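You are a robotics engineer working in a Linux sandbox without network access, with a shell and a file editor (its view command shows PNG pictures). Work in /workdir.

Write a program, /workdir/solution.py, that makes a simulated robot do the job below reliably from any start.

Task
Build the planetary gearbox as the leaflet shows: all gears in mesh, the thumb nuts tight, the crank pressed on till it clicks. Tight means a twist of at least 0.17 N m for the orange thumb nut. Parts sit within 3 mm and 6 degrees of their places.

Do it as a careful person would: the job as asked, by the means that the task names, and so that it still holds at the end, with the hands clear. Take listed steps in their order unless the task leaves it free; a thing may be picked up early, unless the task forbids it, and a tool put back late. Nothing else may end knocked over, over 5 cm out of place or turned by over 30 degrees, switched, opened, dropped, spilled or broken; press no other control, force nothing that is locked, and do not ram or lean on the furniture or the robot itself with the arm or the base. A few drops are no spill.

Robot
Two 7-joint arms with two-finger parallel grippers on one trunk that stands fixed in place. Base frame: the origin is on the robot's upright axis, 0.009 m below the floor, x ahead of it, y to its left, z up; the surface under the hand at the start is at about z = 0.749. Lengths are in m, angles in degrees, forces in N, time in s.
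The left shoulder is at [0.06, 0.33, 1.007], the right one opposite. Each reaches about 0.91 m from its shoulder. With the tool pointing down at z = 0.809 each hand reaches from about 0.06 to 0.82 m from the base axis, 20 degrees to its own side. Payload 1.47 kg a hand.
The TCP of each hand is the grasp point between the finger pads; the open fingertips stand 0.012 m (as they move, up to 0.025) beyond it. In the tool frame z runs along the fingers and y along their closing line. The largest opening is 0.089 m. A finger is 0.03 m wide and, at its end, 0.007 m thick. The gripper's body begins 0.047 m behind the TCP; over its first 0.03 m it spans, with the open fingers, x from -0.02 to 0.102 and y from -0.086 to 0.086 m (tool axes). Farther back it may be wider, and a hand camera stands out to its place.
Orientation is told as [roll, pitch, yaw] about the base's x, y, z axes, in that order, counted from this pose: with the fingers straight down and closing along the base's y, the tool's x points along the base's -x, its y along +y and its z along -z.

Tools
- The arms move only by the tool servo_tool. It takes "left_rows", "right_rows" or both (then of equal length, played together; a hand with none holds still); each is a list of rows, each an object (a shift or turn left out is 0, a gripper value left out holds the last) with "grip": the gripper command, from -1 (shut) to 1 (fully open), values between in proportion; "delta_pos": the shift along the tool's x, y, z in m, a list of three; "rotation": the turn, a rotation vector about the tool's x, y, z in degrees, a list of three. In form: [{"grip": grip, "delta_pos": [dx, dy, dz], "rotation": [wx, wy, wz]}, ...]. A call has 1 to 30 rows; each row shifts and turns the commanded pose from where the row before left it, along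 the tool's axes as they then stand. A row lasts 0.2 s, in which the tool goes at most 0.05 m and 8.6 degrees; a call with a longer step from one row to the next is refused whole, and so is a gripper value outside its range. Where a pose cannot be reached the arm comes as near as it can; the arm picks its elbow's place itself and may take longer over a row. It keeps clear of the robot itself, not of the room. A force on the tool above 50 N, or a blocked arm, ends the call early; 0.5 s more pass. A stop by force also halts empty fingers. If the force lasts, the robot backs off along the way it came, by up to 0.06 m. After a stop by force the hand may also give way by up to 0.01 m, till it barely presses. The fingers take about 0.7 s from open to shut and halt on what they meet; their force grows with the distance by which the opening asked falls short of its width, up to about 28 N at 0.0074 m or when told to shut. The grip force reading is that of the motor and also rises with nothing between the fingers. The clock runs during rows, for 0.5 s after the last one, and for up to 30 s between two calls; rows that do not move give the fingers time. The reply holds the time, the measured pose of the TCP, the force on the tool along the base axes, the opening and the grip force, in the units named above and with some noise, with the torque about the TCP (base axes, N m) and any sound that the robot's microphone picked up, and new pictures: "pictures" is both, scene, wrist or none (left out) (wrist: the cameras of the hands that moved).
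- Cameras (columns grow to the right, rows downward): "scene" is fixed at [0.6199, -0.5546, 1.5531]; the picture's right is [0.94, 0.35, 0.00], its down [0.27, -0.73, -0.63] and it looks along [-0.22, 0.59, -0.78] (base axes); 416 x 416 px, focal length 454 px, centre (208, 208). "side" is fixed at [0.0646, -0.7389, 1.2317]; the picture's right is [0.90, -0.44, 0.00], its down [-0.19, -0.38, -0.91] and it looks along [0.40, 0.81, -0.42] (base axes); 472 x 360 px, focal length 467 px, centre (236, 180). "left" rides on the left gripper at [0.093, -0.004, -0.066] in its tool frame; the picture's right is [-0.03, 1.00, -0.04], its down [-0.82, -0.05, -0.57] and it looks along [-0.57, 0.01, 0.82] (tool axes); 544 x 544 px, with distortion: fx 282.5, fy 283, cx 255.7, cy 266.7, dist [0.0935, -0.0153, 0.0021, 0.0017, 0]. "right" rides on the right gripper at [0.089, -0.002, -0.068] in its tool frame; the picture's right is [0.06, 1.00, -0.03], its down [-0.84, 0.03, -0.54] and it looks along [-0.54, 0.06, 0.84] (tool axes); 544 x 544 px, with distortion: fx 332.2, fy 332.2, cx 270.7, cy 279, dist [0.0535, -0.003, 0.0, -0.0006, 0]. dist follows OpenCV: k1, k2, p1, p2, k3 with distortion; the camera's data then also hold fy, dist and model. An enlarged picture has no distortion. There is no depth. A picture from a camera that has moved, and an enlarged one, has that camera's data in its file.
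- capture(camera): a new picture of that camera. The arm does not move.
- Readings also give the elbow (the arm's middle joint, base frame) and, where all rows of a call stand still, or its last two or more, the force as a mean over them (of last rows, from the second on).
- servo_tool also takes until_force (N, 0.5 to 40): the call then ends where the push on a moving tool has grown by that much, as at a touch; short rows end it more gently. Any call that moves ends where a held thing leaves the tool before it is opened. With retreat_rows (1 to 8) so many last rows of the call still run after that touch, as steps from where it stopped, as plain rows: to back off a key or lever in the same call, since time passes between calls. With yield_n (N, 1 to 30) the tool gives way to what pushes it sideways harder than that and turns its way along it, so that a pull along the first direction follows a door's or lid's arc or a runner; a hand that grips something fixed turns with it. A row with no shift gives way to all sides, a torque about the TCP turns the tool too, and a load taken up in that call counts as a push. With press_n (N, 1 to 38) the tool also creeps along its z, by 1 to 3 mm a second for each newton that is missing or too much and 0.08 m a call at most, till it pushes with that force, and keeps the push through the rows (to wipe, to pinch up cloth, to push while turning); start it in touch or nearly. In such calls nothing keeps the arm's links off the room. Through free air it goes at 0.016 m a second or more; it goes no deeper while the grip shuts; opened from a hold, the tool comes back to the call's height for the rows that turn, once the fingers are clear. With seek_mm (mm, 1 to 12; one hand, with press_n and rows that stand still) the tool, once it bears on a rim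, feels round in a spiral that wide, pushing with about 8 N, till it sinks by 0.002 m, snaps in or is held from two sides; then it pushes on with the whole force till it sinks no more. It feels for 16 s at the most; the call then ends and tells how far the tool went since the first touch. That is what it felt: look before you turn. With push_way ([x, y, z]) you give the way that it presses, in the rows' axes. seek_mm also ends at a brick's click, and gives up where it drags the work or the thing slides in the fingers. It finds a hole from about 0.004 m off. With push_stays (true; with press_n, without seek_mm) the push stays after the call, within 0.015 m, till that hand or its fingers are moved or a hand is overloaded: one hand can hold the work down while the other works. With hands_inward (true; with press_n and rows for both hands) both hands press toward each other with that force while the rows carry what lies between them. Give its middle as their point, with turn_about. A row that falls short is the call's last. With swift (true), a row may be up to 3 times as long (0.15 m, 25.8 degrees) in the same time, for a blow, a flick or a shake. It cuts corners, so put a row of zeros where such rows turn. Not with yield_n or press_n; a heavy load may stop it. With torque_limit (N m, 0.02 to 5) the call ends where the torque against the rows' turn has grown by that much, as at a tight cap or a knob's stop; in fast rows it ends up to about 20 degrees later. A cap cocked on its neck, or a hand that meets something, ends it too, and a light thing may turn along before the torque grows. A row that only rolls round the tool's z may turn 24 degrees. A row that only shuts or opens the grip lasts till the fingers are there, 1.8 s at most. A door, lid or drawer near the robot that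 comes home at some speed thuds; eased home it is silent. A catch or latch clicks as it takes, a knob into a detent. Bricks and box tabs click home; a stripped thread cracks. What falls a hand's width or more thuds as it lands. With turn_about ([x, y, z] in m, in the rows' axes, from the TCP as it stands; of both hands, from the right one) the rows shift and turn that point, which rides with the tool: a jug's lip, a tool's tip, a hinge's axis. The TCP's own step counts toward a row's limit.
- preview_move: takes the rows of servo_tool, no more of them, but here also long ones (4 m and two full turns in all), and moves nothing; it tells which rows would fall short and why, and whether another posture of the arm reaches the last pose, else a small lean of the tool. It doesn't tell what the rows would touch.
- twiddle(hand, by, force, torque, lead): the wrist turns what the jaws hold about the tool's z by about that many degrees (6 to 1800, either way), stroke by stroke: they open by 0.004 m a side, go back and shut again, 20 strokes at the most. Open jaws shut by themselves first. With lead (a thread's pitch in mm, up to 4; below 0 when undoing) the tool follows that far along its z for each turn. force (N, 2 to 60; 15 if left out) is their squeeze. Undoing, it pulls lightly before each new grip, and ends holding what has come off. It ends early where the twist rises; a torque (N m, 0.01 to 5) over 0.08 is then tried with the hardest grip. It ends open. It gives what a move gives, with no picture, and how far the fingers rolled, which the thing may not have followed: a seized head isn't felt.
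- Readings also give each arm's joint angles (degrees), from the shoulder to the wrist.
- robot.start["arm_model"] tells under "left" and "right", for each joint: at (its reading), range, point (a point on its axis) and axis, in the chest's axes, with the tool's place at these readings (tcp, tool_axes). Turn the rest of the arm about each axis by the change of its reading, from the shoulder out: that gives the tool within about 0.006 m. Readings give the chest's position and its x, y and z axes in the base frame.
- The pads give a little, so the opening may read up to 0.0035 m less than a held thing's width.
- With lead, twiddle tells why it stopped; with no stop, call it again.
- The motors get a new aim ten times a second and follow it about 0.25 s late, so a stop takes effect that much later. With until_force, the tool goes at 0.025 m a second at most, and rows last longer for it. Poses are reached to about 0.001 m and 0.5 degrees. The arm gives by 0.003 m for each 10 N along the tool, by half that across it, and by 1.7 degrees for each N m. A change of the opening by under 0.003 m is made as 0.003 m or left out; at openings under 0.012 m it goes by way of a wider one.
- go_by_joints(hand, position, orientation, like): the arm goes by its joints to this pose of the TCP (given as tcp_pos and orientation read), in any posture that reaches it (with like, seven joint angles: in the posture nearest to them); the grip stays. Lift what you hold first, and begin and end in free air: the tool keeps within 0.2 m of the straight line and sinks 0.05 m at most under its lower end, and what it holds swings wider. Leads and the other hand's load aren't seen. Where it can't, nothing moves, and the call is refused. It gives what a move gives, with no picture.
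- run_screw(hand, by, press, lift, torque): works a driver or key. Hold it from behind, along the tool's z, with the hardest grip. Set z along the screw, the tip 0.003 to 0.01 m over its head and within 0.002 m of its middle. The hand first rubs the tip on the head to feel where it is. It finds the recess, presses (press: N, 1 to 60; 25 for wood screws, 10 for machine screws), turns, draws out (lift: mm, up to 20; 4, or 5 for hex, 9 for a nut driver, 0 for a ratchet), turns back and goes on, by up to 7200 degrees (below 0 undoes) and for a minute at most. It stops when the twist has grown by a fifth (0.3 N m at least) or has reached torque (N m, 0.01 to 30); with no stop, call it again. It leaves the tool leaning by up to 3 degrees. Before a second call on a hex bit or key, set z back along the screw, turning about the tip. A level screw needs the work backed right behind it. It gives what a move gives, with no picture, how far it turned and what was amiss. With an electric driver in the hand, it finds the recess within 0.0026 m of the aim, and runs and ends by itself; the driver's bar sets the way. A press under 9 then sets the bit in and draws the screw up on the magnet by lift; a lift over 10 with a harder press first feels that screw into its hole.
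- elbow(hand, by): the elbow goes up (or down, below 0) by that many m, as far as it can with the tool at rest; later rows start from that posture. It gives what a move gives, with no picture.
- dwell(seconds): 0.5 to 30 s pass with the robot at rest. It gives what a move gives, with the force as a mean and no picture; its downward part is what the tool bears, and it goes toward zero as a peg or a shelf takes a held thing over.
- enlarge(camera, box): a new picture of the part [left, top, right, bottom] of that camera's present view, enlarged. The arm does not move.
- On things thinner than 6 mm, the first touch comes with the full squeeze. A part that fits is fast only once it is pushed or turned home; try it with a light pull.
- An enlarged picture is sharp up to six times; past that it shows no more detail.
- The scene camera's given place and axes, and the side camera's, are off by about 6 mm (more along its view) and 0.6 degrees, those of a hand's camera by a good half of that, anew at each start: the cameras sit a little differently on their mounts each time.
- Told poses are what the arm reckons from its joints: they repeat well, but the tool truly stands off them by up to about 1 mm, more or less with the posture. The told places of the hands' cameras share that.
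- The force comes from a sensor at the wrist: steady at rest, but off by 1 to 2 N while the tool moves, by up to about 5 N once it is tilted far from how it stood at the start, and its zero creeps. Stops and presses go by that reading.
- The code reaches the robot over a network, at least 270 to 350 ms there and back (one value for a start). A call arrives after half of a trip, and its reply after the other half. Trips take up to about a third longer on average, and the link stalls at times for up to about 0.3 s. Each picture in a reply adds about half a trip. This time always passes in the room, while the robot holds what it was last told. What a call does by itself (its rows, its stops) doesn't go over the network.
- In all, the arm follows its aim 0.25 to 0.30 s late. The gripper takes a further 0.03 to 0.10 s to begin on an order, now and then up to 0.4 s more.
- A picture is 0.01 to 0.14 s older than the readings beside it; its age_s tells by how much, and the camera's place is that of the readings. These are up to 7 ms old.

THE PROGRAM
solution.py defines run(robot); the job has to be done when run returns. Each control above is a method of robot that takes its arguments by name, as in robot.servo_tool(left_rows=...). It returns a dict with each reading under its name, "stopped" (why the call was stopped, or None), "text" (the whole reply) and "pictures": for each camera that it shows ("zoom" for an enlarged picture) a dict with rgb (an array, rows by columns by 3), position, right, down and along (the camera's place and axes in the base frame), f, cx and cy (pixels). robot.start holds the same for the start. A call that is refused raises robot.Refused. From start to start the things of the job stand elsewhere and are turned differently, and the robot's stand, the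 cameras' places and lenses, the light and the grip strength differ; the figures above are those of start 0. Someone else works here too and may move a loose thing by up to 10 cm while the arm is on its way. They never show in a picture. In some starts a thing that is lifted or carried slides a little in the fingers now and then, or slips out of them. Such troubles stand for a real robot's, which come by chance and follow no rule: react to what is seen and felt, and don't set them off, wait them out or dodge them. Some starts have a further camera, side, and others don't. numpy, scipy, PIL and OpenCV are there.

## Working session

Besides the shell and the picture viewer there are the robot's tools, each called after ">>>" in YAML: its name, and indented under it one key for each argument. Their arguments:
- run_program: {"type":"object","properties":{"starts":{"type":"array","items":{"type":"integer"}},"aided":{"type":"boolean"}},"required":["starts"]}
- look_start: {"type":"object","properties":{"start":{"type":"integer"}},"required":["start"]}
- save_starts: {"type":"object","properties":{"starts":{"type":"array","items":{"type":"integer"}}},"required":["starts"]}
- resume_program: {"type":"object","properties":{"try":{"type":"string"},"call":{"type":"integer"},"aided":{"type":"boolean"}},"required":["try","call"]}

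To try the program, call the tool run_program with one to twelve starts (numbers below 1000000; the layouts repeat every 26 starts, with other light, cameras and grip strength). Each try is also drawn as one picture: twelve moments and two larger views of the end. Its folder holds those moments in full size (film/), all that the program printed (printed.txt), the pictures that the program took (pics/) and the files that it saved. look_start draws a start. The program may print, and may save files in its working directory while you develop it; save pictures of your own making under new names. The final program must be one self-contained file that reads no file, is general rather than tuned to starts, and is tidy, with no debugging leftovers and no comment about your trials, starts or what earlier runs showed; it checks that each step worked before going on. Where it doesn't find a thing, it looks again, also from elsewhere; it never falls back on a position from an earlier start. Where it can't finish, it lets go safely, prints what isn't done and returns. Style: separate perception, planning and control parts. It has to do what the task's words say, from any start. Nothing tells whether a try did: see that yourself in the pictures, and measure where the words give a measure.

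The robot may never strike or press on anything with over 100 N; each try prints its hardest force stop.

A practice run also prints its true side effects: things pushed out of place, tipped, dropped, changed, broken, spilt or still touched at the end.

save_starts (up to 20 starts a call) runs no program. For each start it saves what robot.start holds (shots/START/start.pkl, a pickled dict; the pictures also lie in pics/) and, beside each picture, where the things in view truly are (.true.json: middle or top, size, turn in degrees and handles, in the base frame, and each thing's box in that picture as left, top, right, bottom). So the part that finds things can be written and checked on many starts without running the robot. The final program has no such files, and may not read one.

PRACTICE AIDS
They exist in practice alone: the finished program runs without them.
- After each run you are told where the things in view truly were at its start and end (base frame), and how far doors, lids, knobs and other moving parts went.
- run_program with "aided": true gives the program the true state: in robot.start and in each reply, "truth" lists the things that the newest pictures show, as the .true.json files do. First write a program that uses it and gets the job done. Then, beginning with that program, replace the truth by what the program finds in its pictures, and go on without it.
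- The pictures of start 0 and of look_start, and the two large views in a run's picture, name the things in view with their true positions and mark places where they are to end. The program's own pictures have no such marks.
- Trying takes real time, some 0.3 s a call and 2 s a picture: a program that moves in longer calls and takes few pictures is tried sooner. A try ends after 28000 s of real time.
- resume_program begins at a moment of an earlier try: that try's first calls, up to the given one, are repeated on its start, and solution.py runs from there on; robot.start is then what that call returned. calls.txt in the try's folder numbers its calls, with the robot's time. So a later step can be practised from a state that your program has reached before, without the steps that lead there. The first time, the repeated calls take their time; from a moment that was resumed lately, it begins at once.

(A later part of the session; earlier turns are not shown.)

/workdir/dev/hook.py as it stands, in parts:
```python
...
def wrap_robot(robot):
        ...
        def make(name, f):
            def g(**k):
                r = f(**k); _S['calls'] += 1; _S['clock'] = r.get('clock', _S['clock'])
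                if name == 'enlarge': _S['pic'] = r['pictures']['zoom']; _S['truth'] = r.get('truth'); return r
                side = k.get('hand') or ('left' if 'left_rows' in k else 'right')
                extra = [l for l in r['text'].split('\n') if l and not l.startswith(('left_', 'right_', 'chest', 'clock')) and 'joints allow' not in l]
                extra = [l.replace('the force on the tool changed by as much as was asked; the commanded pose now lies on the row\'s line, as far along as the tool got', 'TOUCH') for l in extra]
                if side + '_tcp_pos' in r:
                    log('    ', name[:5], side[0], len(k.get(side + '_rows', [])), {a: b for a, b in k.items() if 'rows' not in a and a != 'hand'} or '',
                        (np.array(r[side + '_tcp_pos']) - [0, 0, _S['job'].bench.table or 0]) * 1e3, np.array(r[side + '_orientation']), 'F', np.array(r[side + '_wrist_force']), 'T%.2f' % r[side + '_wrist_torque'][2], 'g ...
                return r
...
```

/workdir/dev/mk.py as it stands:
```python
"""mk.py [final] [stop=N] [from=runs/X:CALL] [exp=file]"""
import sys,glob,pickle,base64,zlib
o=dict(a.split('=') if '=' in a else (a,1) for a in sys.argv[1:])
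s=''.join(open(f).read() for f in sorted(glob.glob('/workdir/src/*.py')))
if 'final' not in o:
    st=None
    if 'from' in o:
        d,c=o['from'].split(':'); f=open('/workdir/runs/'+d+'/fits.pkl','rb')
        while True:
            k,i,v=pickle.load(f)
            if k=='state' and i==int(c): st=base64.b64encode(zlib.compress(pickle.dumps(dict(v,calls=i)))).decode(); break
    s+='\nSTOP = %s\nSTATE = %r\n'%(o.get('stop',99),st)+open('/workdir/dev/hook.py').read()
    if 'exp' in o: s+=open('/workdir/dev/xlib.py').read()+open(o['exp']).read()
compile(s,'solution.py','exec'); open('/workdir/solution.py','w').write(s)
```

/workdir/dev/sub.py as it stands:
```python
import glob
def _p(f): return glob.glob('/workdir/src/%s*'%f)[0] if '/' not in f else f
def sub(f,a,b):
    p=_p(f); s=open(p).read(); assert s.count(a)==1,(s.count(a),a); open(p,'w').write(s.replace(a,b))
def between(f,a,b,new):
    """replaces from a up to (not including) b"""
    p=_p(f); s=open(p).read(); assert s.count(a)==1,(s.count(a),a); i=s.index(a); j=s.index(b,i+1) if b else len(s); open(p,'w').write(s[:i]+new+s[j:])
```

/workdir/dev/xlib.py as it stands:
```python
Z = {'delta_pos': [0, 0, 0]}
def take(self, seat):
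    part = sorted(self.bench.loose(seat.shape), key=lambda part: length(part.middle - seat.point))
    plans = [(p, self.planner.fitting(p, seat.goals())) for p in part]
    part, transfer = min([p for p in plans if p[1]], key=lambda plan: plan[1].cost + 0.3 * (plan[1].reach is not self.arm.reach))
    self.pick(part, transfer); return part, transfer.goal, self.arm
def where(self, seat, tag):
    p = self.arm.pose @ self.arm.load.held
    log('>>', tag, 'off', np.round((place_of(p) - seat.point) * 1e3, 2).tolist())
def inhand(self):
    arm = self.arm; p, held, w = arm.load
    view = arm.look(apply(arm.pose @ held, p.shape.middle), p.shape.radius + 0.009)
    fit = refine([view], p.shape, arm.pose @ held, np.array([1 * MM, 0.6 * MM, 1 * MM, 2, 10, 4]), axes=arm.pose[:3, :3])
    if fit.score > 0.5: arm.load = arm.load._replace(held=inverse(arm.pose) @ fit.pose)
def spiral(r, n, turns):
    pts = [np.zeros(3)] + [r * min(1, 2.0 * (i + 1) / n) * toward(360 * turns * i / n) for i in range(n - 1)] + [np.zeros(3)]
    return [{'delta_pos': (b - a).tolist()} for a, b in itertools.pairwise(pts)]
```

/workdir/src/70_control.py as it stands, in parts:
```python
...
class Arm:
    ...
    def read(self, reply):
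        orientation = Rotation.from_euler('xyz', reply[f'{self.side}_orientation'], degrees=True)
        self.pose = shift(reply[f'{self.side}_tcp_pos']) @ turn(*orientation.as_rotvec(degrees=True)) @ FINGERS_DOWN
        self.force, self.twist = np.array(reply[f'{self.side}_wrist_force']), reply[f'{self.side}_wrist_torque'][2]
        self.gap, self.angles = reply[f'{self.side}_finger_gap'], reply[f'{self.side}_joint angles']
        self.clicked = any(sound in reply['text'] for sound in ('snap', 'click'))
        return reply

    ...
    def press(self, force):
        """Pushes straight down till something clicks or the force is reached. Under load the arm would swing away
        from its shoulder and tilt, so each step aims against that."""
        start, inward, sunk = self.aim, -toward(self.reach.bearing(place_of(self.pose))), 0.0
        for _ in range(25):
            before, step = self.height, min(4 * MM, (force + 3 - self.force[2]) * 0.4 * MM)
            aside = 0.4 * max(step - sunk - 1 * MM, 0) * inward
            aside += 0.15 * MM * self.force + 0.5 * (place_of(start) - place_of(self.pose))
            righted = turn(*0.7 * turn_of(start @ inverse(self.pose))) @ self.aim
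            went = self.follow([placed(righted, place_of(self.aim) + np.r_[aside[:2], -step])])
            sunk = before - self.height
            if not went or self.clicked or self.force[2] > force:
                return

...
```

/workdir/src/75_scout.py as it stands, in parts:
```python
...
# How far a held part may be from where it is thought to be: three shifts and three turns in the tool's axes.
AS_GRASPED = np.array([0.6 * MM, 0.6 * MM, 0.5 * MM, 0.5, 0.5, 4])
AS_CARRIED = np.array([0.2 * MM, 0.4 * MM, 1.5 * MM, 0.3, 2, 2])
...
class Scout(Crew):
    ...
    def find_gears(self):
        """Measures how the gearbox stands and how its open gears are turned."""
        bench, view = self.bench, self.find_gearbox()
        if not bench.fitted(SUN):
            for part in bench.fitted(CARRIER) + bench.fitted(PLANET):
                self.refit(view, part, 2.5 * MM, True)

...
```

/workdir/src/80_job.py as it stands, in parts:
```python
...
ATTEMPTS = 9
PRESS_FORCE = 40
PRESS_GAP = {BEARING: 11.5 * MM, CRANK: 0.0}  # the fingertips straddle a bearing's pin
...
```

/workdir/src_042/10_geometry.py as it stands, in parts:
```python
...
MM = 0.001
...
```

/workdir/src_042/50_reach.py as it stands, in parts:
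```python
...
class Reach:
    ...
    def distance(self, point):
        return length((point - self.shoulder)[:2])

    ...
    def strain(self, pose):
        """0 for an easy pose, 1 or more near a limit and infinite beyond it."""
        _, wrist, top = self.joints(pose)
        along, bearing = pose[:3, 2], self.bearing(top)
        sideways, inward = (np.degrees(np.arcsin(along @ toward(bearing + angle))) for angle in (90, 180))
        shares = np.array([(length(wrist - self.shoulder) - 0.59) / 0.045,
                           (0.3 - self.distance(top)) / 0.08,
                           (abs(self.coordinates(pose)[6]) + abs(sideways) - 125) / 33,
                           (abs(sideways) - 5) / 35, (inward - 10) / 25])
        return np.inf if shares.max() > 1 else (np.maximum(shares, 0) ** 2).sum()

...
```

```bash
cd /workdir && sed -i 's/self.refit(view, part, 2.5 \* MM, True)/self.refit(view, part, 4 * MM, True)/' src/75_scout.py; grep -n -B3 -E "above|over 50|50 N" runs/042_start22/log.txt | cut -c1-200 | sed -E 's/ +/ /g' | head -6; echo; W=200 dev/L 042_24 104 108 servo; W=140 dev/L 042_24 280 289 "servo|fit|SETB"; dev/P 042_start24 | sed -n 3,4p;  W=140 dev/L 042_38 262 306 "SUNK|fit|SETB|SEATED|PRESS|PLACE" | awk '!s[$1 $2 $3]++' | head -24; dev/P 042_start38 | sed -n 4,5p; W=140 dev/L 042_21 0 900 SHIFT_PART
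```

```text
413-248/383 servo l 1 [527.2 32.4 55. ] [ 0.3 -0.1 -129.3] F [-3.4 0.7 29.4] T0.09 gap12.0 J 50 30 -20 108 14 45 74
414-249/384 servo l 1 [527.1 32.3 54.9] [ 0.4 0.1 -129.2] F [-1.5 -0.1 34.4] T-0.01 gap12.0 J 50 29 -20 108 14 44 74
415-250/385 servo l 1 [527.1 32.2 54.9] [ 0.4 0.2 -129.1] F [-1.5 0.8 38.6] T0.02 gap12.0 J 50 30 -20 108 14 45 74
416:251/386 servo l 1 [528. 32.8 55.7] [ 0.2 -0.2 -128.9] F [-0.9 0.2 2.7] T0.01 gap12.7 stops so far: 1, the hardest at 50 N stopped in row 1 (left hand): the force on the tool passed 
417:252/388 servo l 3 [526.1 32.4 67.6] [ 0.2 0.1 -129. ] F [-0.1 0.1 0.5] T0.01 gap14.9 stops so far: 1, the hardest at 50 N J 51 28 -20 108 13 46 75
418-252/388 INSPECT bearing(526.7 32.8 24.6 y-9.4 t0.1)

106 l 14 [217.6 -279.8 102.4] [-0.2 0.1 -179.4] F [0.5 -0.1 -0.8] g88.8 left hand out of reach, approached as far as the arm can: row 14 (row 14: the arm would meet the other arm; short by 0.018 m and
107 l 6 [227.6 -259.5 104.1] [0. 0.3 136.9] F [0.3 -0.6 -0.5] g88.8
280 fit ring gear (375.9 293.2 0.1 y74.4 t0.0) d [0.1 -0.7 0.1] dy0.0 s0.91
281 l 1 [386.1 284. 140.9] [0.1 0.3 124.3] F [0.3 -0.8 0.] g27.2
282 l 4 [423. 324.4 64.9] [0.2 0.3 124.3] F [0.4 -0.6 -0.5] g27.2
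283 l 6 uf4 [423.2 324.3 37.7] [-0.1 0. 124.3] F [0.4 -0.7 -0.2] g27.2
284 l 1 [423.1 324.3 37.7] [-0.1 0. 124.3] F [0.4 -0.6 -0.3] g12.7
285 fit ring gear (376.0 293.0 1.0 y74.4 t0.1) d [0. -0.3 1.] dy0.1 s0.90
286 l 10 [511.6 105. 142.3] [0. 0. 167.2] F [0.3 -0.7 -1.] g11.6
287 fit ring gear (499.1 50.2 103.9 y118.1 t0.2) d [0.1 0.3 -1.4] dy0.8 s0.32
287 fit ring gear (494.6 52.2 100.3 y116.7 t1.2) d [0.7 0.4 1.] dy-0.7 s0.35
287 fit ring gear (496.9 52.7 102.8 y116.9 t1.1) d [0.1 0.1 0.5] dy-0.5 s0.41
287 fit ring gear (498.7 53.2 103.9 y116.9 t0.6) d [-0.9 -0.3 -1.4] dy-0.4 s0.44
287 SETBACK the ring gear sits badly in the fingers
288 l 9 [422.9 324.7 67.9] [0. 0. 124.3] F [0.2 -0.7 -1.2] g11.6
289 l 13 uf3 [423.1 324.6 38.5] [0.1 0. 124.3] F [0.2 -1.1 -0.5] g11.6 @13: TOUCH
24@209 be z31.5 t0.3>24.6: 0.2/5 2.2/7 3.1/12 4.6/16 7.4/16 7.6/23 7.8/28 8.1/33 7.8/40 7.8/41 => 24.6 t9.3 XXX
24@229 be z24.4 t4.5>24.6: 0.1/5 0.3/11 0.3/17 0.5/20 0.5/26 0.7/31 0.8/36 0.8/41 => 24.3 t0.2 
263 fit bearing (609.4 46.5 34.1 y8.7 t0.6) d [0.3 0.1 -0.6] dy-0.0 s0.96
266 SUNK 7.7
267 PRESS_HOME bearing(609.1 44.6 32.3 y8.6 t0.1) seat:bearing[609.2 45.2 24.6] (609.1 44.6 59.1 y-21.2 t0.0)
289 fit [287, 289] bearing (603.7 42.3 24.3 y22.5 t2.0) d [-0.2 0.1 -0.3] dy-0.0 s0.12
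291 fit [289, 291] bearing (608.1 37.8 21.6 y7.8 t7.5) d [-0.5 -1.6 -3.] dy0.0 s0.26
293 fit [291, 293] bearing (607.7 36.9 25.0 y22.1 t2.5) d [-0.1 0.2 0.4] dy0.0 s0.16
293 SETBACK the bearing is not where it was put
302 fit gearbox base (577.6 56.7 -0.3 y100.0 t0.0) d [0.5 0.1 -0.] dy-0.0 s0.91
302 fit planet carrier (577.6 56.0 15.4 y-150.2 t0.0) d [1.5 -2.3 0.] dy-9.0 s0.41
302 fit [295, 297, 299, 301] bearing (619.8 66.8 14.0 y6.8 t0.4) d [1.4 0.4 -2.2] dy-0.0 s0.82
304 fit bearing (619.7 66.4 14.0 y5.7 t0.3) d [-0.1 -0.3 0.] dy0.0 s0.99
38@267 be z32.3 t0.1>24.6: 4.0/6 5.2/9 5.5/13 6.4/16 6.6/22 6.7/24 7.0/30 9.3/31g16.8 10.3/36g18.3 11.5/38g19.9 11.8/38g20.3 12.9/39g22.6 13.0/42g22.2 => 25.5 t1.8 XXX
38@330 be z31.0 t0.3>24.6: 0.2/5 2.2/7 3.3/11 4.0/14 7.7/14 8.0/20 8.1/25 8.2/30 8.2/35 8.2/38 8.2/40 => 24.0 t0.5 
284 SHIFT_PART planet gear(792.6 186.5 0.0 y3.6 t0.0) T(L c2.6 open54 goal(710.0 360.0 0.0 y3.6 t0.0))
314 SHIFT_PART planet gear(719.4 0.2 0.0 y6.7 t0.0) T(R c2.4 open54 goal(650.0 50.0 0.0 y6.7 t0.0))
346 SHIFT_PART planet gear(667.8 -222.8 -0.0 y-1.0 t0.0) T(R c2.0 open54 goal(590.0 -90.0 0.0 y-1.0 t0.0))
378 SHIFT_PART sun gear(758.2 89.1 -0.0 y21.4 t0.0) T(L c2.4 open54 goal(710.0 360.0 0.0 y21.4 t0.0))
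458 SHIFT_PART spacer(770.5 494.3 0.0 y0.5 t0.0) T(L c1.9 open29 goal(720.0 450.0 0.0 y0.5 t0.0))
718 SHIFT_PART crank(834.2 -167.4 9.8 y175.5 t89.4) T(R c3.5 open28 goal(616.5 -76.4 10.0 y175.5 t89.4))
729 SHIFT_PART crank(616.3 -76.2 11.0 y175.6 t89.4) T(R c2.4 open70 goal(602.1 -78.8 3.7 y114.0 t22.4))
755 SHIFT_PART crank(625.2 -137.8 0.2 y120.2 t0.0) T(R c1.6 open34 goal(608.9 -75.3 0.0 y120.2 t0.0))
```

```bash
cd /workdir && cat > /tmp/e.py <<'EOF'
exec(open('/workdir/dev/sub.py').read())
sub('50','''                           (0.3 - self.distance(top)) / 0.08,
''','''                           (0.3 - min(self.distance(top), self.distance(top * [1, -1, 1]))) / 0.08,
''')
sub('70',"(force + 3 - self.force[2]) * 0.4 * MM","(force + 2.5 - self.force[2]) * 0.35 * MM")
sub('80',"PRESS_FORCE = 40","PRESS_FORCE = 39")
sub('75',"[0.6 * MM, 0.6 * MM, 0.5 * MM, 0.5, 0.5, 4]","[0.6 * MM, 0.6 * MM, 0.2 * MM, 0.3, 0.3, 4]")
sub('/workdir/dev/hook.py',"_S['job'].bench.table or 0]","getattr(getattr(_S['job'],'bench',None),'table',0) or 0]")
EOF
python3 /tmp/e.py; python3 dev/mk.py
```

```text
(no output)
```

>>> run_program:
  starts: [19,20,23,28,38,26,27,29,31,59,32,36]

```text
start 19: the program ran to its end; ended at 1315 s after 726 calls; force stops 0; side effects: none; picture: runs/043_start19/film.png
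truly, at the start (base frame, m): gearbox base middle [0.503, 0.02, 0.783], turned 174.0 degrees; red bearing middle [0.485, 0.23, 0.749], turned -91.0 degrees; red bearing middle [0.292, -0.01, 0.749], turned -145.0 degrees; red bearing middle [0.385, -0.138, 0.749], turned 71.0 degrees; red bearing middle [0.341, -0.111, 0.749], turned 124.0 degrees; red bearing middle [0.606, -0.243, 0.749], turned -141.0 degrees; planet carrier middle [0.595, 0.165, 0.755], turned -91.0 degrees; ring gear middle [0.376, 0.291, 0.757], turned 101.0 degrees; planet gear middle [0.488, 0.326, 0.758], turned -98.0 degrees; planet gear middle [0.578, 0.259, 0.758], turned -72.0 degrees; planet gear middle [0.714, 0.355, 0.758], turned 78.0 degrees; sun gear middle [0.59, -0.157, 0.773], turned -83.0 degrees; three-armed bridge middle [0.493, -0.171, 0.75], turned -74.0 degrees; white spacer middle [0.507, -0.35, 0.754], turned -12.0 degrees; white spacer middle [0.324, 0.082, 0.754], turned 10.0 degrees; white spacer middle [0.627, 0.023, 0.754], turned 62.0 degrees
truly, at the end (base frame, m): gearbox base middle [0.503, 0.019, 0.783], turned 172.0 degrees; red bearing middle [0.537, 0.031, 0.773], turned -95.0 degrees; red bearing middle [0.503, 0.02, 0.763], turned -142.0 degrees; red bearing middle [0.476, 0.043, 0.773], turned 40.0 degrees; red bearing middle [0.496, -0.016, 0.773], turned 118.0 degrees; red bearing middle [0.502, 0.02, 0.809], turned -142.0 degrees; planet carrier middle [0.501, 0.011, 0.769], turned -101.0 degrees; ring gear middle [0.496, 0.025, 0.771], turned 53.0 degrees; planet gear middle [0.476, 0.043, 0.783], turned -89.0 degrees; planet gear middle [0.496, -0.016, 0.783], turned -87.0 degrees; planet gear middle [0.537, 0.031, 0.783], turned 63.0 degrees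; sun gear middle [0.502, 0.019, 0.797], turned -70.0 degrees; three-armed bridge middle [0.519, 0.026, 0.806], turned -68.0 degrees; white spacer middle [0.568, 0.046, 0.792], turned -17.0 degrees; white spacer middle [0.446, 0.063, 0.792], turned 1.0 degrees; white spacer middle [0.494, -0.051, 0.792], turned -2.0 degrees
The gearbox is built.

start 20: the program ran to its end; ended at 1314 s after 730 calls; force stops 0; side effects: none; picture: runs/043_start20/film.png
truly, at the start (base frame, m): gearbox base middle [0.573, 0.044, 0.782], turned -98.0 degrees; red bearing middle [0.612, 0.367, 0.748], turned -25.0 degrees; red bearing middle [0.481, 0.104, 0.748], turned -105.0 degrees; red bearing middle [0.731, -0.071, 0.748], turned 133.0 degrees; red bearing middle [0.369, -0.135, 0.748], turned -146.0 degrees; red bearing middle [0.342, -0.049, 0.748], turned 114.0 degrees; planet carrier middle [0.77, 0.14, 0.754], turned -134.0 degrees; ring gear middle [0.509, 0.242, 0.757], turned -14.0 degrees; planet gear middle [0.753, 0.282, 0.757], turned -108.0 degrees; planet gear middle [0.881, 0.232, 0.757], turned -133.0 degrees; planet gear middle [0.677, 0.321, 0.757], turned -113.0 degrees; sun gear middle [0.535, -0.361, 0.773], turned -30.0 degrees; three-armed bridge middle [0.493, -0.158, 0.749], turned -113.0 degrees; white spacer middle [0.394, -0.228, 0.754], turned 78.0 degrees; white spacer middle [0.292, -0.198, 0.754], turned 65.0 degrees; white spacer middle [0.37, -0.094, 0.754], turned 25.0 degrees
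truly, at the end (base frame, m): gearbox base middle [0.573, 0.045, 0.782], turned -101.0 degrees; red bearing middle [0.574, 0.045, 0.762], turned -35.0 degrees; red bearing middle [0.61, 0.04, 0.772], turned -87.0 degrees; red bearing middle [0.573, 0.045, 0.808], turned 130.0 degrees; red bearing middle [0.552, 0.017, 0.772], turned -165.0 degrees; red bearing middle [0.561, 0.079, 0.772], turned 111.0 degrees; planet carrier middle [0.568, 0.038, 0.769], turned -128.0 degrees; ring gear middle [0.571, 0.053, 0.771], turned 19.0 degrees; planet gear middle [0.552, 0.017, 0.783], turned -107.0 degrees; planet gear middle [0.61, 0.04, 0.783], turned -139.0 degrees; planet gear middle [0.56, 0.078, 0.783], turned -107.0 degrees; sun gear middle [0.574, 0.045, 0.797], turned -43.0 degrees; three-armed bridge middle [0.591, 0.041, 0.805], turned -101.0 degrees; white spacer middle [0.644, 0.032, 0.792], turned 23.0 degrees; white spacer middle [0.55, 0.112, 0.792], turned 68.0 degrees; white spacer middle [0.527, -0.008, 0.792], turned 15.0 degrees
The gearbox is built.

start 23: the program ran to its end; ended at 1534 s after 857 calls; force stops 0; side effects: none; picture: runs/043_start23/film.png
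truly, at the start (base frame, m): gearbox base middle [0.55, 0.148, 0.778], turned -105.0 degrees; red bearing middle [0.509, 0.026, 0.744], turned -27.0 degrees; red bearing middle [0.402, 0.139, 0.744], turned 33.0 degrees; red bearing middle [0.413, -0.007, 0.744], turned 164.0 degrees; red bearing middle [0.68, -0.078, 0.744], turned -138.0 degrees; red bearing middle [0.396, 0.243, 0.744], turned 39.0 degrees; planet carrier middle [0.641, 0.35, 0.75], turned -162.0 degrees; ring gear middle [0.503, 0.388, 0.753], turned -67.0 degrees; planet gear middle [0.679, -0.16, 0.753], turned -98.0 degrees; planet gear middle [0.464, 0.037, 0.753], turned -123.0 degrees; planet gear middle [0.631, 0.459, 0.753], turned 156.0 degrees; sun gear middle [0.775, -0.083, 0.769], turned -76.0 degrees; three-armed bridge middle [0.545, -0.07, 0.746], turned -85.0 degrees; white spacer middle [0.74, -0.176, 0.75], turned -16.0 degrees; white spacer middle [0.448, 0.485, 0.75], turned -35.0 degrees; white spacer middle [0.676, 0.261, 0.75], turned 93.0 degrees
truly, at the end (base frame, m): gearbox base middle [0.551, 0.15, 0.778], turned -112.0 degrees; red bearing middle [0.584, 0.136, 0.768], turned -22.0 degrees; red bearing middle [0.522, 0.13, 0.768], turned -24.0 degrees; red bearing middle [0.551, 0.15, 0.758], turned 156.0 degrees; red bearing middle [0.551, 0.15, 0.804], turned -137.0 degrees; red bearing middle [0.548, 0.187, 0.768], turned 35.0 degrees; planet carrier middle [0.544, 0.145, 0.765], turned -144.0 degrees; ring gear middle [0.559, 0.147, 0.767], turned -113.0 degrees; planet gear middle [0.584, 0.136, 0.779], turned -107.0 degrees; planet gear middle [0.548, 0.187, 0.779], turned -138.0 degrees; planet gear middle [0.522, 0.13, 0.779], turned 161.0 degrees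; sun gear middle [0.551, 0.15, 0.793], turned -77.0 degrees; three-armed bridge middle [0.568, 0.143, 0.801], turned -113.0 degrees; white spacer middle [0.616, 0.123, 0.788], turned -14.0 degrees; white spacer middle [0.542, 0.221, 0.788], turned -49.0 degrees; white spacer middle [0.495, 0.107, 0.788], turned 82.0 degrees
The gearbox is built.

start 28: the program ran to its end; ended at 1372 s after 736 calls; force stops 0; side effects: none; picture: runs/043_start28/film.png
truly, at the start (base frame, m): gearbox base middle [0.571, 0.063, 0.779], turned -94.0 degrees; red bearing middle [0.406, 0.14, 0.745], turned -174.0 degrees; red bearing middle [0.432, 0.259, 0.745], turned 124.0 degrees; red bearing middle [0.42, -0.109, 0.745], turned -120.0 degrees; red bearing middle [0.731, -0.049, 0.745], turned -104.0 degrees; red bearing middle [0.337, -0.179, 0.745], turned 168.0 degrees; planet carrier middle [0.683, 0.263, 0.751], turned -92.0 degrees; ring gear middle [0.563, 0.317, 0.754], turned -94.0 degrees; planet gear middle [0.512, 0.169, 0.754], turned 68.0 degrees; planet gear middle [0.419, -0.206, 0.754], turned -130.0 degrees; planet gear middle [0.668, 0.423, 0.754], turned 150.0 degrees; sun gear middle [0.395, -0.028, 0.77], turned -96.0 degrees; three-armed bridge middle [0.519, -0.101, 0.746], turned -93.0 degrees; white spacer middle [0.817, 0.374, 0.751], turned -72.0 degrees; white spacer middle [0.393, 0.033, 0.751], turned 128.0 degrees; white spacer middle [0.567, 0.41, 0.751], turned 64.0 degrees
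truly, at the end (base frame, m): gearbox base middle [0.569, 0.06, 0.779], turned -96.0 degrees; red bearing middle [0.555, 0.093, 0.769], turned -178.0 degrees; red bearing middle [0.605, 0.056, 0.769], turned 116.0 degrees; red bearing middle [0.569, 0.06, 0.759], turned -119.0 degrees; red bearing middle [0.548, 0.032, 0.769], turned -106.0 degrees; red bearing middle [0.569, 0.06, 0.805], turned 171.0 degrees; planet carrier middle [0.564, 0.053, 0.766], turned -127.0 degrees; ring gear middle [0.578, 0.059, 0.768], turned -96.0 degrees; planet gear middle [0.548, 0.032, 0.779], turned 51.0 degrees; planet gear middle [0.605, 0.056, 0.779], turned -128.0 degrees; planet gear middle [0.555, 0.093, 0.779], turned 142.0 degrees; sun gear middle [0.569, 0.06, 0.793], turned -107.0 degrees; three-armed bridge middle [0.586, 0.058, 0.802], turned -96.0 degrees; white spacer middle [0.64, 0.053, 0.789], turned -74.0 degrees; white spacer middle [0.528, 0.002, 0.789], turned 125.0 degrees; white spacer middle [0.54, 0.125, 0.789], turned 70.0 degrees
The gearbox is built.

start 38: the program ran to its end; ended at 1368 s after 814 calls; force stops 0; side effects: none; picture: runs/043_start38/film.png
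truly, at the start (base frame, m): gearbox base middle [0.577, 0.057, 0.778], turned -110.0 degrees; red bearing middle [0.445, 0.329, 0.744], turned 114.0 degrees; red bearing middle [0.458, 0.061, 0.744], turned 51.0 degrees; red bearing middle [0.392, 0.069, 0.744], turned -39.0 degrees; red bearing middle [0.32, -0.205, 0.744], turned -54.0 degrees; red bearing middle [0.721, -0.1, 0.744], turned -19.0 degrees; planet carrier middle [0.667, 0.192, 0.75], turned 116.0 degrees; ring gear middle [0.554, 0.274, 0.752], turned 153.0 degrees; planet gear middle [0.688, 0.322, 0.753], turned -132.0 degrees; planet gear middle [0.7, -0.01, 0.753], turned 9.0 degrees; planet gear middle [0.822, 0.237, 0.753], turned -96.0 degrees; sun gear middle [0.678, -0.073, 0.768], turned -101.0 degrees; three-armed bridge middle [0.481, -0.194, 0.745], turned -130.0 degrees; white spacer middle [0.435, 0.176, 0.749], turned 1.0 degrees; white spacer middle [0.559, -0.084, 0.749], turned -76.0 degrees; white spacer middle [0.382, -0.163, 0.749], turned -24.0 degrees
truly, at the end (base frame, m): gearbox base middle [0.575, 0.055, 0.778], turned -115.0 degrees; red bearing middle [0.575, 0.055, 0.758], turned 109.0 degrees; red bearing middle [0.609, 0.041, 0.768], turned 29.0 degrees; red bearing middle [0.572, 0.091, 0.768], turned -49.0 degrees; red bearing middle [0.547, 0.033, 0.768], turned -68.0 degrees; red bearing middle [0.575, 0.055, 0.804], turned -33.0 degrees; planet carrier middle [0.575, 0.064, 0.765], turned 96.0 degrees; ring gear middle [0.569, 0.049, 0.766], turned 125.0 degrees; planet gear middle [0.572, 0.091, 0.778], turned -148.0 degrees; planet gear middle [0.547, 0.034, 0.778], turned 3.0 degrees; planet gear middle [0.609, 0.04, 0.778], turned -120.0 degrees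; sun gear middle [0.575, 0.055, 0.792], turned -124.0 degrees; three-armed bridge middle [0.591, 0.047, 0.801], turned -115.0 degrees; white spacer middle [0.517, 0.014, 0.787], turned -1.0 degrees; white spacer middle [0.569, 0.126, 0.787], turned -74.0 degrees; white spacer middle [0.64, 0.025, 0.787], turned -7.0 degrees
The gearbox is built.

start 26: the program ran to its end; ended at 1261 s after 721 calls; force stops 0; side effects: none; picture: runs/043_start26/film.png
truly, at the start (base frame, m): gearbox base middle [0.431, 0.039, 0.771], turned -78.0 degrees; red bearing middle [0.481, -0.103, 0.737], turned 104.0 degrees; red bearing middle [0.359, -0.085, 0.737], turned 155.0 degrees; red bearing middle [0.281, 0.07, 0.737], turned 145.0 degrees; red bearing middle [0.327, 0.186, 0.737], turned -36.0 degrees; red bearing middle [0.261, 0.213, 0.737], turned 35.0 degrees; planet carrier middle [0.552, 0.223, 0.743], turned -50.0 degrees; ring gear middle [0.371, 0.31, 0.745], turned -157.0 degrees; planet gear middle [0.557, 0.023, 0.746], turned 29.0 degrees; planet gear middle [0.593, 0.384, 0.746], turned -69.0 degrees; planet gear middle [0.446, 0.21, 0.746], turned 35.0 degrees; sun gear middle [0.339, -0.303, 0.761], turned 14.0 degrees; three-armed bridge middle [0.473, -0.217, 0.738], turned -99.0 degrees; white spacer middle [0.518, 0.326, 0.742], turned 168.0 degrees; white spacer middle [0.631, -0.175, 0.742], turned -167.0 degrees; white spacer middle [0.324, -0.042, 0.742], turned 93.0 degrees
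truly, at the end (base frame, m): gearbox base middle [0.429, 0.039, 0.771], turned -80.0 degrees; red bearing middle [0.465, 0.043, 0.761], turned 89.0 degrees; red bearing middle [0.408, 0.067, 0.761], turned 176.0 degrees; red bearing middle [0.429, 0.039, 0.751], turned 144.0 degrees; red bearing middle [0.415, 0.005, 0.761], turned -40.0 degrees; red bearing middle [0.429, 0.039, 0.797], turned 26.0 degrees; planet carrier middle [0.426, 0.03, 0.757], turned -113.0 degrees; ring gear middle [0.426, 0.031, 0.759], turned 160.0 degrees; planet gear middle [0.415, 0.005, 0.771], turned 15.0 degrees; planet gear middle [0.465, 0.043, 0.771], turned -76.0 degrees; planet gear middle [0.408, 0.067, 0.771], turned 44.0 degrees; sun gear middle [0.429, 0.039, 0.785], turned 14.0 degrees; three-armed bridge middle [0.447, 0.042, 0.794], turned -80.0 degrees; white spacer middle [0.405, -0.027, 0.78], turned 159.0 degrees; white spacer middle [0.499, 0.051, 0.78], turned -156.0 degrees; white spacer middle [0.384, 0.094, 0.78], turned 96.0 degrees
The gearbox is built.

start 27: the program ran to its end; ended at 1403 s after 777 calls; force stops 0; side effects: none; picture: runs/043_start27/film.png
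truly, at the start (base frame, m): gearbox base middle [0.605, -0.124, 0.769], turned -91.0 degrees; red bearing middle [0.432, -0.039, 0.735], turned -72.0 degrees; red bearing middle [0.468, -0.128, 0.735], turned -9.0 degrees; red bearing middle [0.793, -0.15, 0.735], turned 159.0 degrees; red bearing middle [0.497, -0.268, 0.735], turned -10.0 degrees; red bearing middle [0.433, -0.093, 0.735], turned 83.0 degrees; planet carrier middle [0.717, 0.058, 0.741], turned -149.0 degrees; ring gear middle [0.456, 0.123, 0.744], turned 154.0 degrees; planet gear middle [0.72, 0.186, 0.744], turned -49.0 degrees; planet gear middle [0.797, -0.233, 0.744], turned 70.0 degrees; planet gear middle [0.585, 0.059, 0.744], turned -94.0 degrees; sun gear middle [0.653, -0.441, 0.76], turned 177.0 degrees; three-armed bridge middle [0.615, -0.295, 0.736], turned -95.0 degrees; white spacer middle [0.621, 0.147, 0.741], turned 10.0 degrees; white spacer middle [0.462, -0.485, 0.741], turned 162.0 degrees; white spacer middle [0.478, -0.356, 0.741], turned 179.0 degrees
truly, at the end (base frame, m): gearbox base middle [0.602, -0.125, 0.769], turned -93.0 degrees; red bearing middle [0.639, -0.123, 0.759], turned -74.0 degrees; red bearing middle [0.586, -0.157, 0.759], turned -28.0 degrees; red bearing middle [0.602, -0.125, 0.795], turned 150.0 degrees; red bearing middle [0.603, -0.125, 0.749], turned -18.0 degrees; red bearing middle [0.583, -0.094, 0.759], turned 88.0 degrees; planet carrier middle [0.598, -0.117, 0.756], turned 123.0 degrees; ring gear middle [0.598, -0.133, 0.758], turned 147.0 degrees; planet gear middle [0.583, -0.094, 0.77], turned -44.0 degrees; planet gear middle [0.586, -0.156, 0.77], turned 76.0 degrees; planet gear middle [0.638, -0.123, 0.77], turned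 -104.0 degrees; sun gear middle [0.602, -0.125, 0.784], turned -176.0 degrees; three-armed bridge middle [0.62, -0.126, 0.792], turned -93.0 degrees; white spacer middle [0.673, -0.129, 0.779], turned 5.0 degrees; white spacer middle [0.571, -0.061, 0.779], turned 161.0 degrees; white spacer middle [0.564, -0.184, 0.779], turned 171.0 degrees
The gearbox is built.

start 29: the program ran to its end; ended at 1362 s after 739 calls; force stops 0; side effects: none; picture: runs/043_start29/film.png
truly, at the start (base frame, m): gearbox base middle [0.475, -0.028, 0.772], turned 79.0 degrees; red bearing middle [0.33, -0.247, 0.738], turned 168.0 degrees; red bearing middle [0.305, 0.147, 0.738], turned 165.0 degrees; red bearing middle [0.291, 0.022, 0.738], turned -43.0 degrees; red bearing middle [0.321, 0.259, 0.738], turned -131.0 degrees; red bearing middle [0.397, -0.34, 0.738], turned 166.0 degrees; planet carrier middle [0.597, 0.12, 0.744], turned 68.0 degrees; ring gear middle [0.442, 0.184, 0.746], turned 0.0 degrees; planet gear middle [0.733, 0.246, 0.747], turned -75.0 degrees; planet gear middle [0.486, 0.345, 0.747], turned -136.0 degrees; planet gear middle [0.614, -0.25, 0.747], turned 58.0 degrees; sun gear middle [0.553, -0.229, 0.762], turned -82.0 degrees; three-armed bridge middle [0.429, -0.2, 0.739], turned -97.0 degrees; white spacer middle [0.24, -0.261, 0.743], turned -96.0 degrees; white spacer middle [0.646, 0.264, 0.743], turned 16.0 degrees; white spacer middle [0.437, -0.32, 0.743], turned -4.0 degrees
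truly, at the end (base frame, m): gearbox base middle [0.476, -0.026, 0.772], turned 76.0 degrees; red bearing middle [0.487, -0.06, 0.762], turned 111.0 degrees; red bearing middle [0.475, -0.026, 0.752], turned 157.0 degrees; red bearing middle [0.5, 0.001, 0.762], turned -48.0 degrees; red bearing middle [0.476, -0.026, 0.798], turned -136.0 degrees; red bearing middle [0.44, -0.018, 0.762], turned 147.0 degrees; planet carrier middle [0.482, -0.019, 0.759], turned 48.0 degrees; ring gear middle [0.482, -0.019, 0.76], turned -44.0 degrees; planet gear middle [0.441, -0.018, 0.772], turned -74.0 degrees; planet gear middle [0.5, 0.0, 0.772], turned -136.0 degrees; planet gear middle [0.487, -0.06, 0.772], turned 46.0 degrees; sun gear middle [0.476, -0.026, 0.786], turned -86.0 degrees; three-armed bridge middle [0.488, -0.013, 0.795], turned -44.0 degrees; white spacer middle [0.495, -0.094, 0.781], turned -103.0 degrees; white spacer middle [0.406, -0.009, 0.781], turned 21.0 degrees; white spacer middle [0.524, 0.025, 0.781], turned -7.0 degrees
The gearbox is built.

start 31: the program ran to its end; ended at 1336 s after 733 calls; force stops 0; side effects: none; picture: runs/043_start31/film.png
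truly, at the start (base frame, m): gearbox base middle [0.57, 0.204, 0.78], turned -73.0 degrees; red bearing middle [0.348, 0.375, 0.746], turned -53.0 degrees; red bearing middle [0.406, 0.213, 0.746], turned -128.0 degrees; red bearing middle [0.37, 0.142, 0.746], turned -61.0 degrees; red bearing middle [0.411, 0.02, 0.746], turned -156.0 degrees; red bearing middle [0.377, 0.089, 0.746], turned 134.0 degrees; planet carrier middle [0.627, 0.383, 0.752], turned -97.0 degrees; ring gear middle [0.46, 0.442, 0.754], turned -66.0 degrees; planet gear middle [0.436, -0.199, 0.755], turned -152.0 degrees; planet gear middle [0.74, 0.545, 0.755], turned 46.0 degrees; planet gear middle [0.544, 0.565, 0.755], turned -154.0 degrees; sun gear middle [0.744, -0.096, 0.77], turned 170.0 degrees; three-armed bridge middle [0.579, 0.017, 0.747], turned -76.0 degrees; white spacer middle [0.343, 0.447, 0.751], turned -2.0 degrees; white spacer middle [0.372, 0.278, 0.751], turned 88.0 degrees; white spacer middle [0.431, 0.142, 0.751], turned 61.0 degrees
truly, at the end (base frame, m): gearbox base middle [0.568, 0.205, 0.78], turned -79.0 degrees; red bearing middle [0.568, 0.205, 0.806], turned -57.0 degrees; red bearing middle [0.568, 0.205, 0.76], turned -129.0 degrees; red bearing middle [0.544, 0.231, 0.77], turned -62.0 degrees; red bearing middle [0.604, 0.213, 0.77], turned -159.0 degrees; red bearing middle [0.558, 0.17, 0.77], turned 129.0 degrees; planet carrier middle [0.566, 0.196, 0.766], turned -107.0 degrees; ring gear middle [0.577, 0.206, 0.768], turned -79.0 degrees; planet gear middle [0.544, 0.23, 0.78], turned -170.0 degrees; planet gear middle [0.558, 0.17, 0.78], turned 100.0 degrees; planet gear middle [0.604, 0.213, 0.78], turned -171.0 degrees; sun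 gear middle [0.568, 0.205, 0.794], turned 152.0 degrees; three-armed bridge middle [0.586, 0.209, 0.803], turned -79.0 degrees; white spacer middle [0.546, 0.137, 0.789], turned -15.0 degrees; white spacer middle [0.638, 0.219, 0.789], turned 87.0 degrees; white spacer middle [0.522, 0.258, 0.789], turned 58.0 degrees
The gearbox is built.

start 59: the program ran to its end; ended at 1263 s after 709 calls; force stops 0; side effects: none; picture: runs/043_start59/film.png
truly, at the start (base frame, m): gearbox base middle [0.581, 0.065, 0.781], turned -85.0 degrees; red bearing middle [0.651, 0.178, 0.747], turned 120.0 degrees; red bearing middle [0.419, 0.16, 0.747], turned -158.0 degrees; red bearing middle [0.444, 0.031, 0.747], turned 0.0 degrees; red bearing middle [0.415, 0.303, 0.747], turned -5.0 degrees; red bearing middle [0.447, 0.112, 0.747], turned -21.0 degrees; planet carrier middle [0.687, 0.26, 0.753], turned -96.0 degrees; ring gear middle [0.53, 0.301, 0.755], turned -115.0 degrees; planet gear middle [0.417, 0.371, 0.756], turned 168.0 degrees; planet gear middle [0.714, 0.374, 0.756], turned -160.0 degrees; planet gear middle [0.866, 0.292, 0.756], turned -114.0 degrees; sun gear middle [0.766, 0.103, 0.771], turned 174.0 degrees; three-armed bridge middle [0.526, -0.127, 0.748], turned -151.0 degrees; white spacer middle [0.39, -0.076, 0.752], turned -122.0 degrees; white spacer middle [0.35, -0.17, 0.752], turned -8.0 degrees; white spacer middle [0.39, 0.08, 0.752], turned 43.0 degrees
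truly, at the end (base frame, m): gearbox base middle [0.575, 0.066, 0.781], turned -87.0 degrees; red bearing middle [0.575, 0.066, 0.761], turned 123.0 degrees; red bearing middle [0.558, 0.034, 0.771], turned -171.0 degrees; red bearing middle [0.611, 0.067, 0.771], turned -6.0 degrees; red bearing middle [0.557, 0.097, 0.771], turned -17.0 degrees; red bearing middle [0.574, 0.066, 0.807], turned -29.0 degrees; planet carrier middle [0.571, 0.058, 0.767], turned -119.0 degrees; ring gear middle [0.583, 0.067, 0.769], turned -86.0 degrees; planet gear middle [0.611, 0.067, 0.781], turned 159.0 degrees; planet gear middle [0.556, 0.097, 0.781], turned -173.0 degrees; planet gear middle [0.558, 0.035, 0.781], turned -113.0 degrees; sun gear middle [0.574, 0.066, 0.795], turned 160.0 degrees; three-armed bridge middle [0.567, 0.051, 0.804], turned 153.0 degrees; white spacer middle [0.543, 0.003, 0.79], turned -116.0 degrees; white spacer middle [0.535, 0.126, 0.79], turned -5.0 degrees; white spacer middle [0.645, 0.07, 0.79], turned 44.0 degrees
The gearbox is built.

start 32: the program ran to its end; ended at 1315 s after 714 calls; force stops 0; side effects: none; picture: runs/043_start32/film.png
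truly, at the start (base frame, m): gearbox base middle [0.575, 0.16, 0.781], turned -81.0 degrees; red bearing middle [0.367, 0.178, 0.747], turned 105.0 degrees; red bearing middle [0.421, 0.004, 0.747], turned 154.0 degrees; red bearing middle [0.408, 0.236, 0.747], turned 175.0 degrees; red bearing middle [0.58, -0.309, 0.747], turned -62.0 degrees; red bearing middle [0.479, 0.252, 0.747], turned -140.0 degrees; planet carrier middle [0.54, 0.384, 0.753], turned 140.0 degrees; ring gear middle [0.43, 0.357, 0.756], turned -76.0 degrees; planet gear middle [0.332, 0.44, 0.756], turned -5.0 degrees; planet gear middle [0.499, 0.472, 0.756], turned -88.0 degrees; planet gear middle [0.696, 0.459, 0.756], turned 151.0 degrees; sun gear middle [0.623, -0.23, 0.772], turned -98.0 degrees; three-armed bridge middle [0.591, -0.06, 0.748], turned -81.0 degrees; white spacer middle [0.395, -0.148, 0.753], turned 13.0 degrees; white spacer middle [0.684, -0.005, 0.753], turned 170.0 degrees; white spacer middle [0.385, -0.068, 0.753], turned -11.0 degrees
truly, at the end (base frame, m): gearbox base middle [0.57, 0.161, 0.781], turned -82.0 degrees; red bearing middle [0.606, 0.165, 0.771], turned 105.0 degrees; red bearing middle [0.57, 0.161, 0.761], turned 151.0 degrees; red bearing middle [0.549, 0.191, 0.771], turned -179.0 degrees; red bearing middle [0.569, 0.161, 0.807], turned -56.0 degrees; red bearing middle [0.555, 0.129, 0.771], turned 177.0 degrees; planet carrier middle [0.565, 0.169, 0.768], turned 125.0 degrees; ring gear middle [0.578, 0.163, 0.77], turned -82.0 degrees; planet gear middle [0.606, 0.165, 0.782], turned -13.0 degrees; planet gear middle [0.549, 0.191, 0.782], turned -77.0 degrees; planet gear middle [0.555, 0.129, 0.782], turned 105.0 degrees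; sun gear middle [0.569, 0.161, 0.796], turned -108.0 degrees; three-armed bridge middle [0.587, 0.164, 0.804], turned -82.0 degrees; white spacer middle [0.526, 0.217, 0.791], turned 8.0 degrees; white spacer middle [0.543, 0.095, 0.791], turned -149.0 degrees; white spacer middle [0.64, 0.171, 0.791], turned -7.0 degrees
The gearbox is built.

start 36: the program ran to its end; ended at 1469 s after 791 calls; force stops 0; side effects: none; picture: runs/043_start36/film.png
truly, at the start (base frame, m): gearbox base middle [0.675, 0.139, 0.779], turned -61.0 degrees; red bearing middle [0.735, 0.308, 0.745], turned -86.0 degrees; red bearing middle [0.456, 0.202, 0.745], turned -167.0 degrees; red bearing middle [0.421, 0.106, 0.745], turned -93.0 degrees; red bearing middle [0.608, -0.197, 0.745], turned 151.0 degrees; red bearing middle [0.821, 0.025, 0.745], turned 61.0 degrees; planet carrier middle [0.651, 0.341, 0.751], turned -39.0 degrees; ring gear middle [0.447, 0.382, 0.754], turned -87.0 degrees; planet gear middle [0.518, 0.185, 0.754], turned -52.0 degrees; planet gear middle [0.569, 0.452, 0.754], turned -116.0 degrees; planet gear middle [0.778, 0.421, 0.754], turned 117.0 degrees; sun gear middle [0.557, 0.057, 0.77], turned -87.0 degrees; three-armed bridge middle [0.696, -0.069, 0.746], turned -80.0 degrees; white spacer middle [0.497, 0.001, 0.751], turned -104.0 degrees; white spacer middle [0.859, -0.177, 0.751], turned -16.0 degrees; white spacer middle [0.769, -0.183, 0.751], turned 88.0 degrees
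truly, at the end (base frame, m): gearbox base middle [0.644, 0.15, 0.779], turned -65.0 degrees; red bearing middle [0.613, 0.168, 0.769], turned -79.0 degrees; red bearing middle [0.644, 0.15, 0.759], turned -171.0 degrees; red bearing middle [0.675, 0.168, 0.769], turned -77.0 degrees; red bearing middle [0.644, 0.151, 0.805], turned 153.0 degrees; red bearing middle [0.644, 0.114, 0.769], turned 55.0 degrees; planet carrier middle [0.644, 0.141, 0.766], turned -90.0 degrees; ring gear middle [0.652, 0.154, 0.768], turned -65.0 degrees; planet gear middle [0.613, 0.168, 0.78], turned -42.0 degrees; planet gear middle [0.675, 0.168, 0.78], turned -104.0 degrees; planet gear middle [0.645, 0.114, 0.78], turned 107.0 degrees; sun gear middle [0.644, 0.151, 0.794], turned -91.0 degrees; three-armed bridge middle [0.66, 0.158, 0.802], turned -65.0 degrees; white spacer middle [0.709, 0.18, 0.789], turned -110.0 degrees; white spacer middle [0.638, 0.08, 0.789], turned -23.0 degrees; white spacer middle [0.586, 0.191, 0.789], turned 89.0 degrees
The gearbox is built.
```

```bash
cd /workdir; rm -rf src_042; cp -r src src_043; dev/D 043 420; dev/R 043; dev/T 043 | cut -c1-170 | head -50
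```

```text
start19 seated 19 726/1314 wall 2964 relays 2 | 147[0]:bearing is not home
start20 seated 19 730/1314 wall 2994 relays 4 | 
start23 seated 19 857/1534 wall 3465 relays 5 | 286[5]:ring gear is not between fingers as planned; 300[5]:ring gear has left fingers; 312[5]:ring gear has left fingers; 484[10]:spacer does not go in; 804[18]:crank is not between fingers as planned; 827[18]:crank has left fingers
start26 seated 19 721/1260 wall 3243 relays 2 | 147[1]:planet carrier is not between fingers as planned
start27 seated 19 777/1403 wall 3494 relays 4 | 
start28 seated 19 736/1372 wall 3227 relays 4 | 232[3]:bearing is not between fingers as planned
start29 seated 19 739/1362 wall 2974 relays 3 | 721[18]:crank is not home
start31 seated 19 733/1336 wall 2969 relays 4 | 299[6]:planet gear has left fingers; 375[8]:arm stopped on its way
start32 seated 19 714/1315 wall 2887 relays 3 | 
start36 seated 19 791/1469 wall 3214 relays 10 | 
start38 seated 19 814/1368 wall 3446 relays 3 | 454[11]:spacer is not between fingers as planned; 675[16]:thumb nut does not go in
start59 seated 19 709/1263 wall 2921 relays 3 | 
start19 457 bridge r 16.9 18.7 0.1
start19 523 thumb nut r 7.4 7.9 5.3
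start20 451 spacer l 34.1 35.4 -1.4
start23 157 planet carrier l 4.4 4.6 4.5 -0.5
start23 434 spacer l 35.7 37.0 35.6 35.8 37.6 36.9 37.8 36.6 38.6
start23 513 spacer l 35.2 36.4 35.9 0.4
start23 579 bridge l 5.8 0.6
start26 161 planet carrier l 4.5 5.4 -0.0
start26 385 spacer r 35.0 34.9 0.3
start26 454 bridge r 17.6 17.3 16.2 17.4 17.5 -0.1
start27 172 planet carrier l 4.6 4.9 4.9 -0.6
start27 385 planet gear r 2.3 3.8 -0.3
start27 434 spacer r 36.7 0.9
start27 575 thumb nut r 7.8 8.9 5.0
start28 403 sun gear l 15.3 -0.3
start29 160 planet carrier l 17.5 6.2 5.9 5.6 6.2 5.5 5.0 0.3
start29 576 thumb nut r 7.7 4.7
start31 347 planet gear l 2.9 3.8 -1.3
start32 335 planet gear l 3.4 3.2 -0.4
start38 170 planet carrier l 4.7 0.1
start38 382 planet gear l 3.2 3.5 -0.8
start38 512 bridge l 2.7 1.2
start38 625 thumb nut r 8.1 9.8 8.0 9.5 8.8 9.4 7.9 9.4 9.4
start59 421 spacer r 34.9 35.1 -0.3
24 of 234
start19 559 strokes 8 stops 1 7 15 14 17 20 22 27 25 25 31 3
start19 608 strokes 16 stops 2 6 12 6 21 22 25 25 30 2
start19 658 strokes 24 stops 3 8 13 12 12 14 18 22 24 23 30 0
start20 566 strokes 8 stops 1 3 14 4 16 13 15 20 22 27 30 0
start20 615 strokes 16 stops 2 6 7 10 13 17 15 15 25 21 24 28 1
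start20 669 strokes 24 stops 3 11 11 18 18 18 14 20 29 26 28 3
start23 664 strokes 8 stops 1 1 8 11 13 17 18 14 12 23 23 27 1
start23 717 strokes 16 stops 2 -1 6 8 15 10 15 20 21 24 27 27 -1
start23 779 strokes 24 stops 3 7 12 12 18 21 18 27 23 18 22 18 25 34 0
start26 559 strokes 8 stops 1 -1 11 6 4 15 12 18 21 25 21 -1
start26 608 strokes 16 stops 2 2 9 12 15 13 20 14 28 23 28 -1
start26 658 strokes 24 stops 3 7 8 9 14 11 15 26 27 28 0
start27 628 strokes 9 stops 2 0 15 13 13 24 27 29 32 1
start27 678 strokes 17 stops 3 2 17 6 19 20 23 27 25 28 1
start27 726 strokes 25 stops 4 5 9 18 18 24 23 27 32 2
start28 585 strokes 8 stops 1 -5 15 14 13 21 20 25 29 26 27 2
start28 634 strokes 16 stops 2 11 14 12 19 20 25 27 27 25 2
start28 682 strokes 24 stops 3 2 7 8 12 19 23 20 25 26 31 1
start29 554 strokes 8 stops 1 0 11 11 12 16 21 18 20 33 1
start29 609 strokes 17 stops 2 1 13 13 10 22 15 25 26 34 1
start29 658 strokes 25 stops 3 -6 11 8 15 19 21 21 29 -1
start31 578 strokes 8 stops 1 2 13 16 7 21 19 24 28 31 0
start31 629 strokes 16 stops 2 -2 15 13 20 14 17 21 25 23 29 0
start31 679 strokes 24 stops 3 7 10 17 18 14 21 24 25 28 20 33 2
start32 563 strokes 8 stops 1 -4 11 14 16 19 19 28 27 0
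start32 610 strokes 16 stops 2 1 17 16 16 20 26 26 32 1
start32 660 strokes 24 stops 3 7 7 1 12 9 16 19 17 20 28 -4
start36 602 strokes 8 stops 1 6 13 6 11 17 22 24 23 24 31 1
start36 663 strokes 16 stops 2 4 13 11 15 14 17 19 25 29 32 0
start36 727 strokes 24 stops 3 6 12 10 18 20 12 23 27 24 34 0
start38 602 strokes 8 stops 1 2 6 17 19 20 17 24 23 28 29 0
start38 711 strokes 16 stops 2 -4 10 12 10 20 25 17 26 28 25 29 1
start38 761 strokes 24 stops 3 -6 11 16 18 21 20 20 27 29 1
start59 555 strokes 9 stops 1 -2 15 16 20 17 23 20 22 27 -1
start59 607 strokes 18 stops 2 0 9 15 16 19 18 18 20 20 26 33 0
start59 657 strokes 26 stops 3 -5 2 13 15 20 27 20 23 29 1
```

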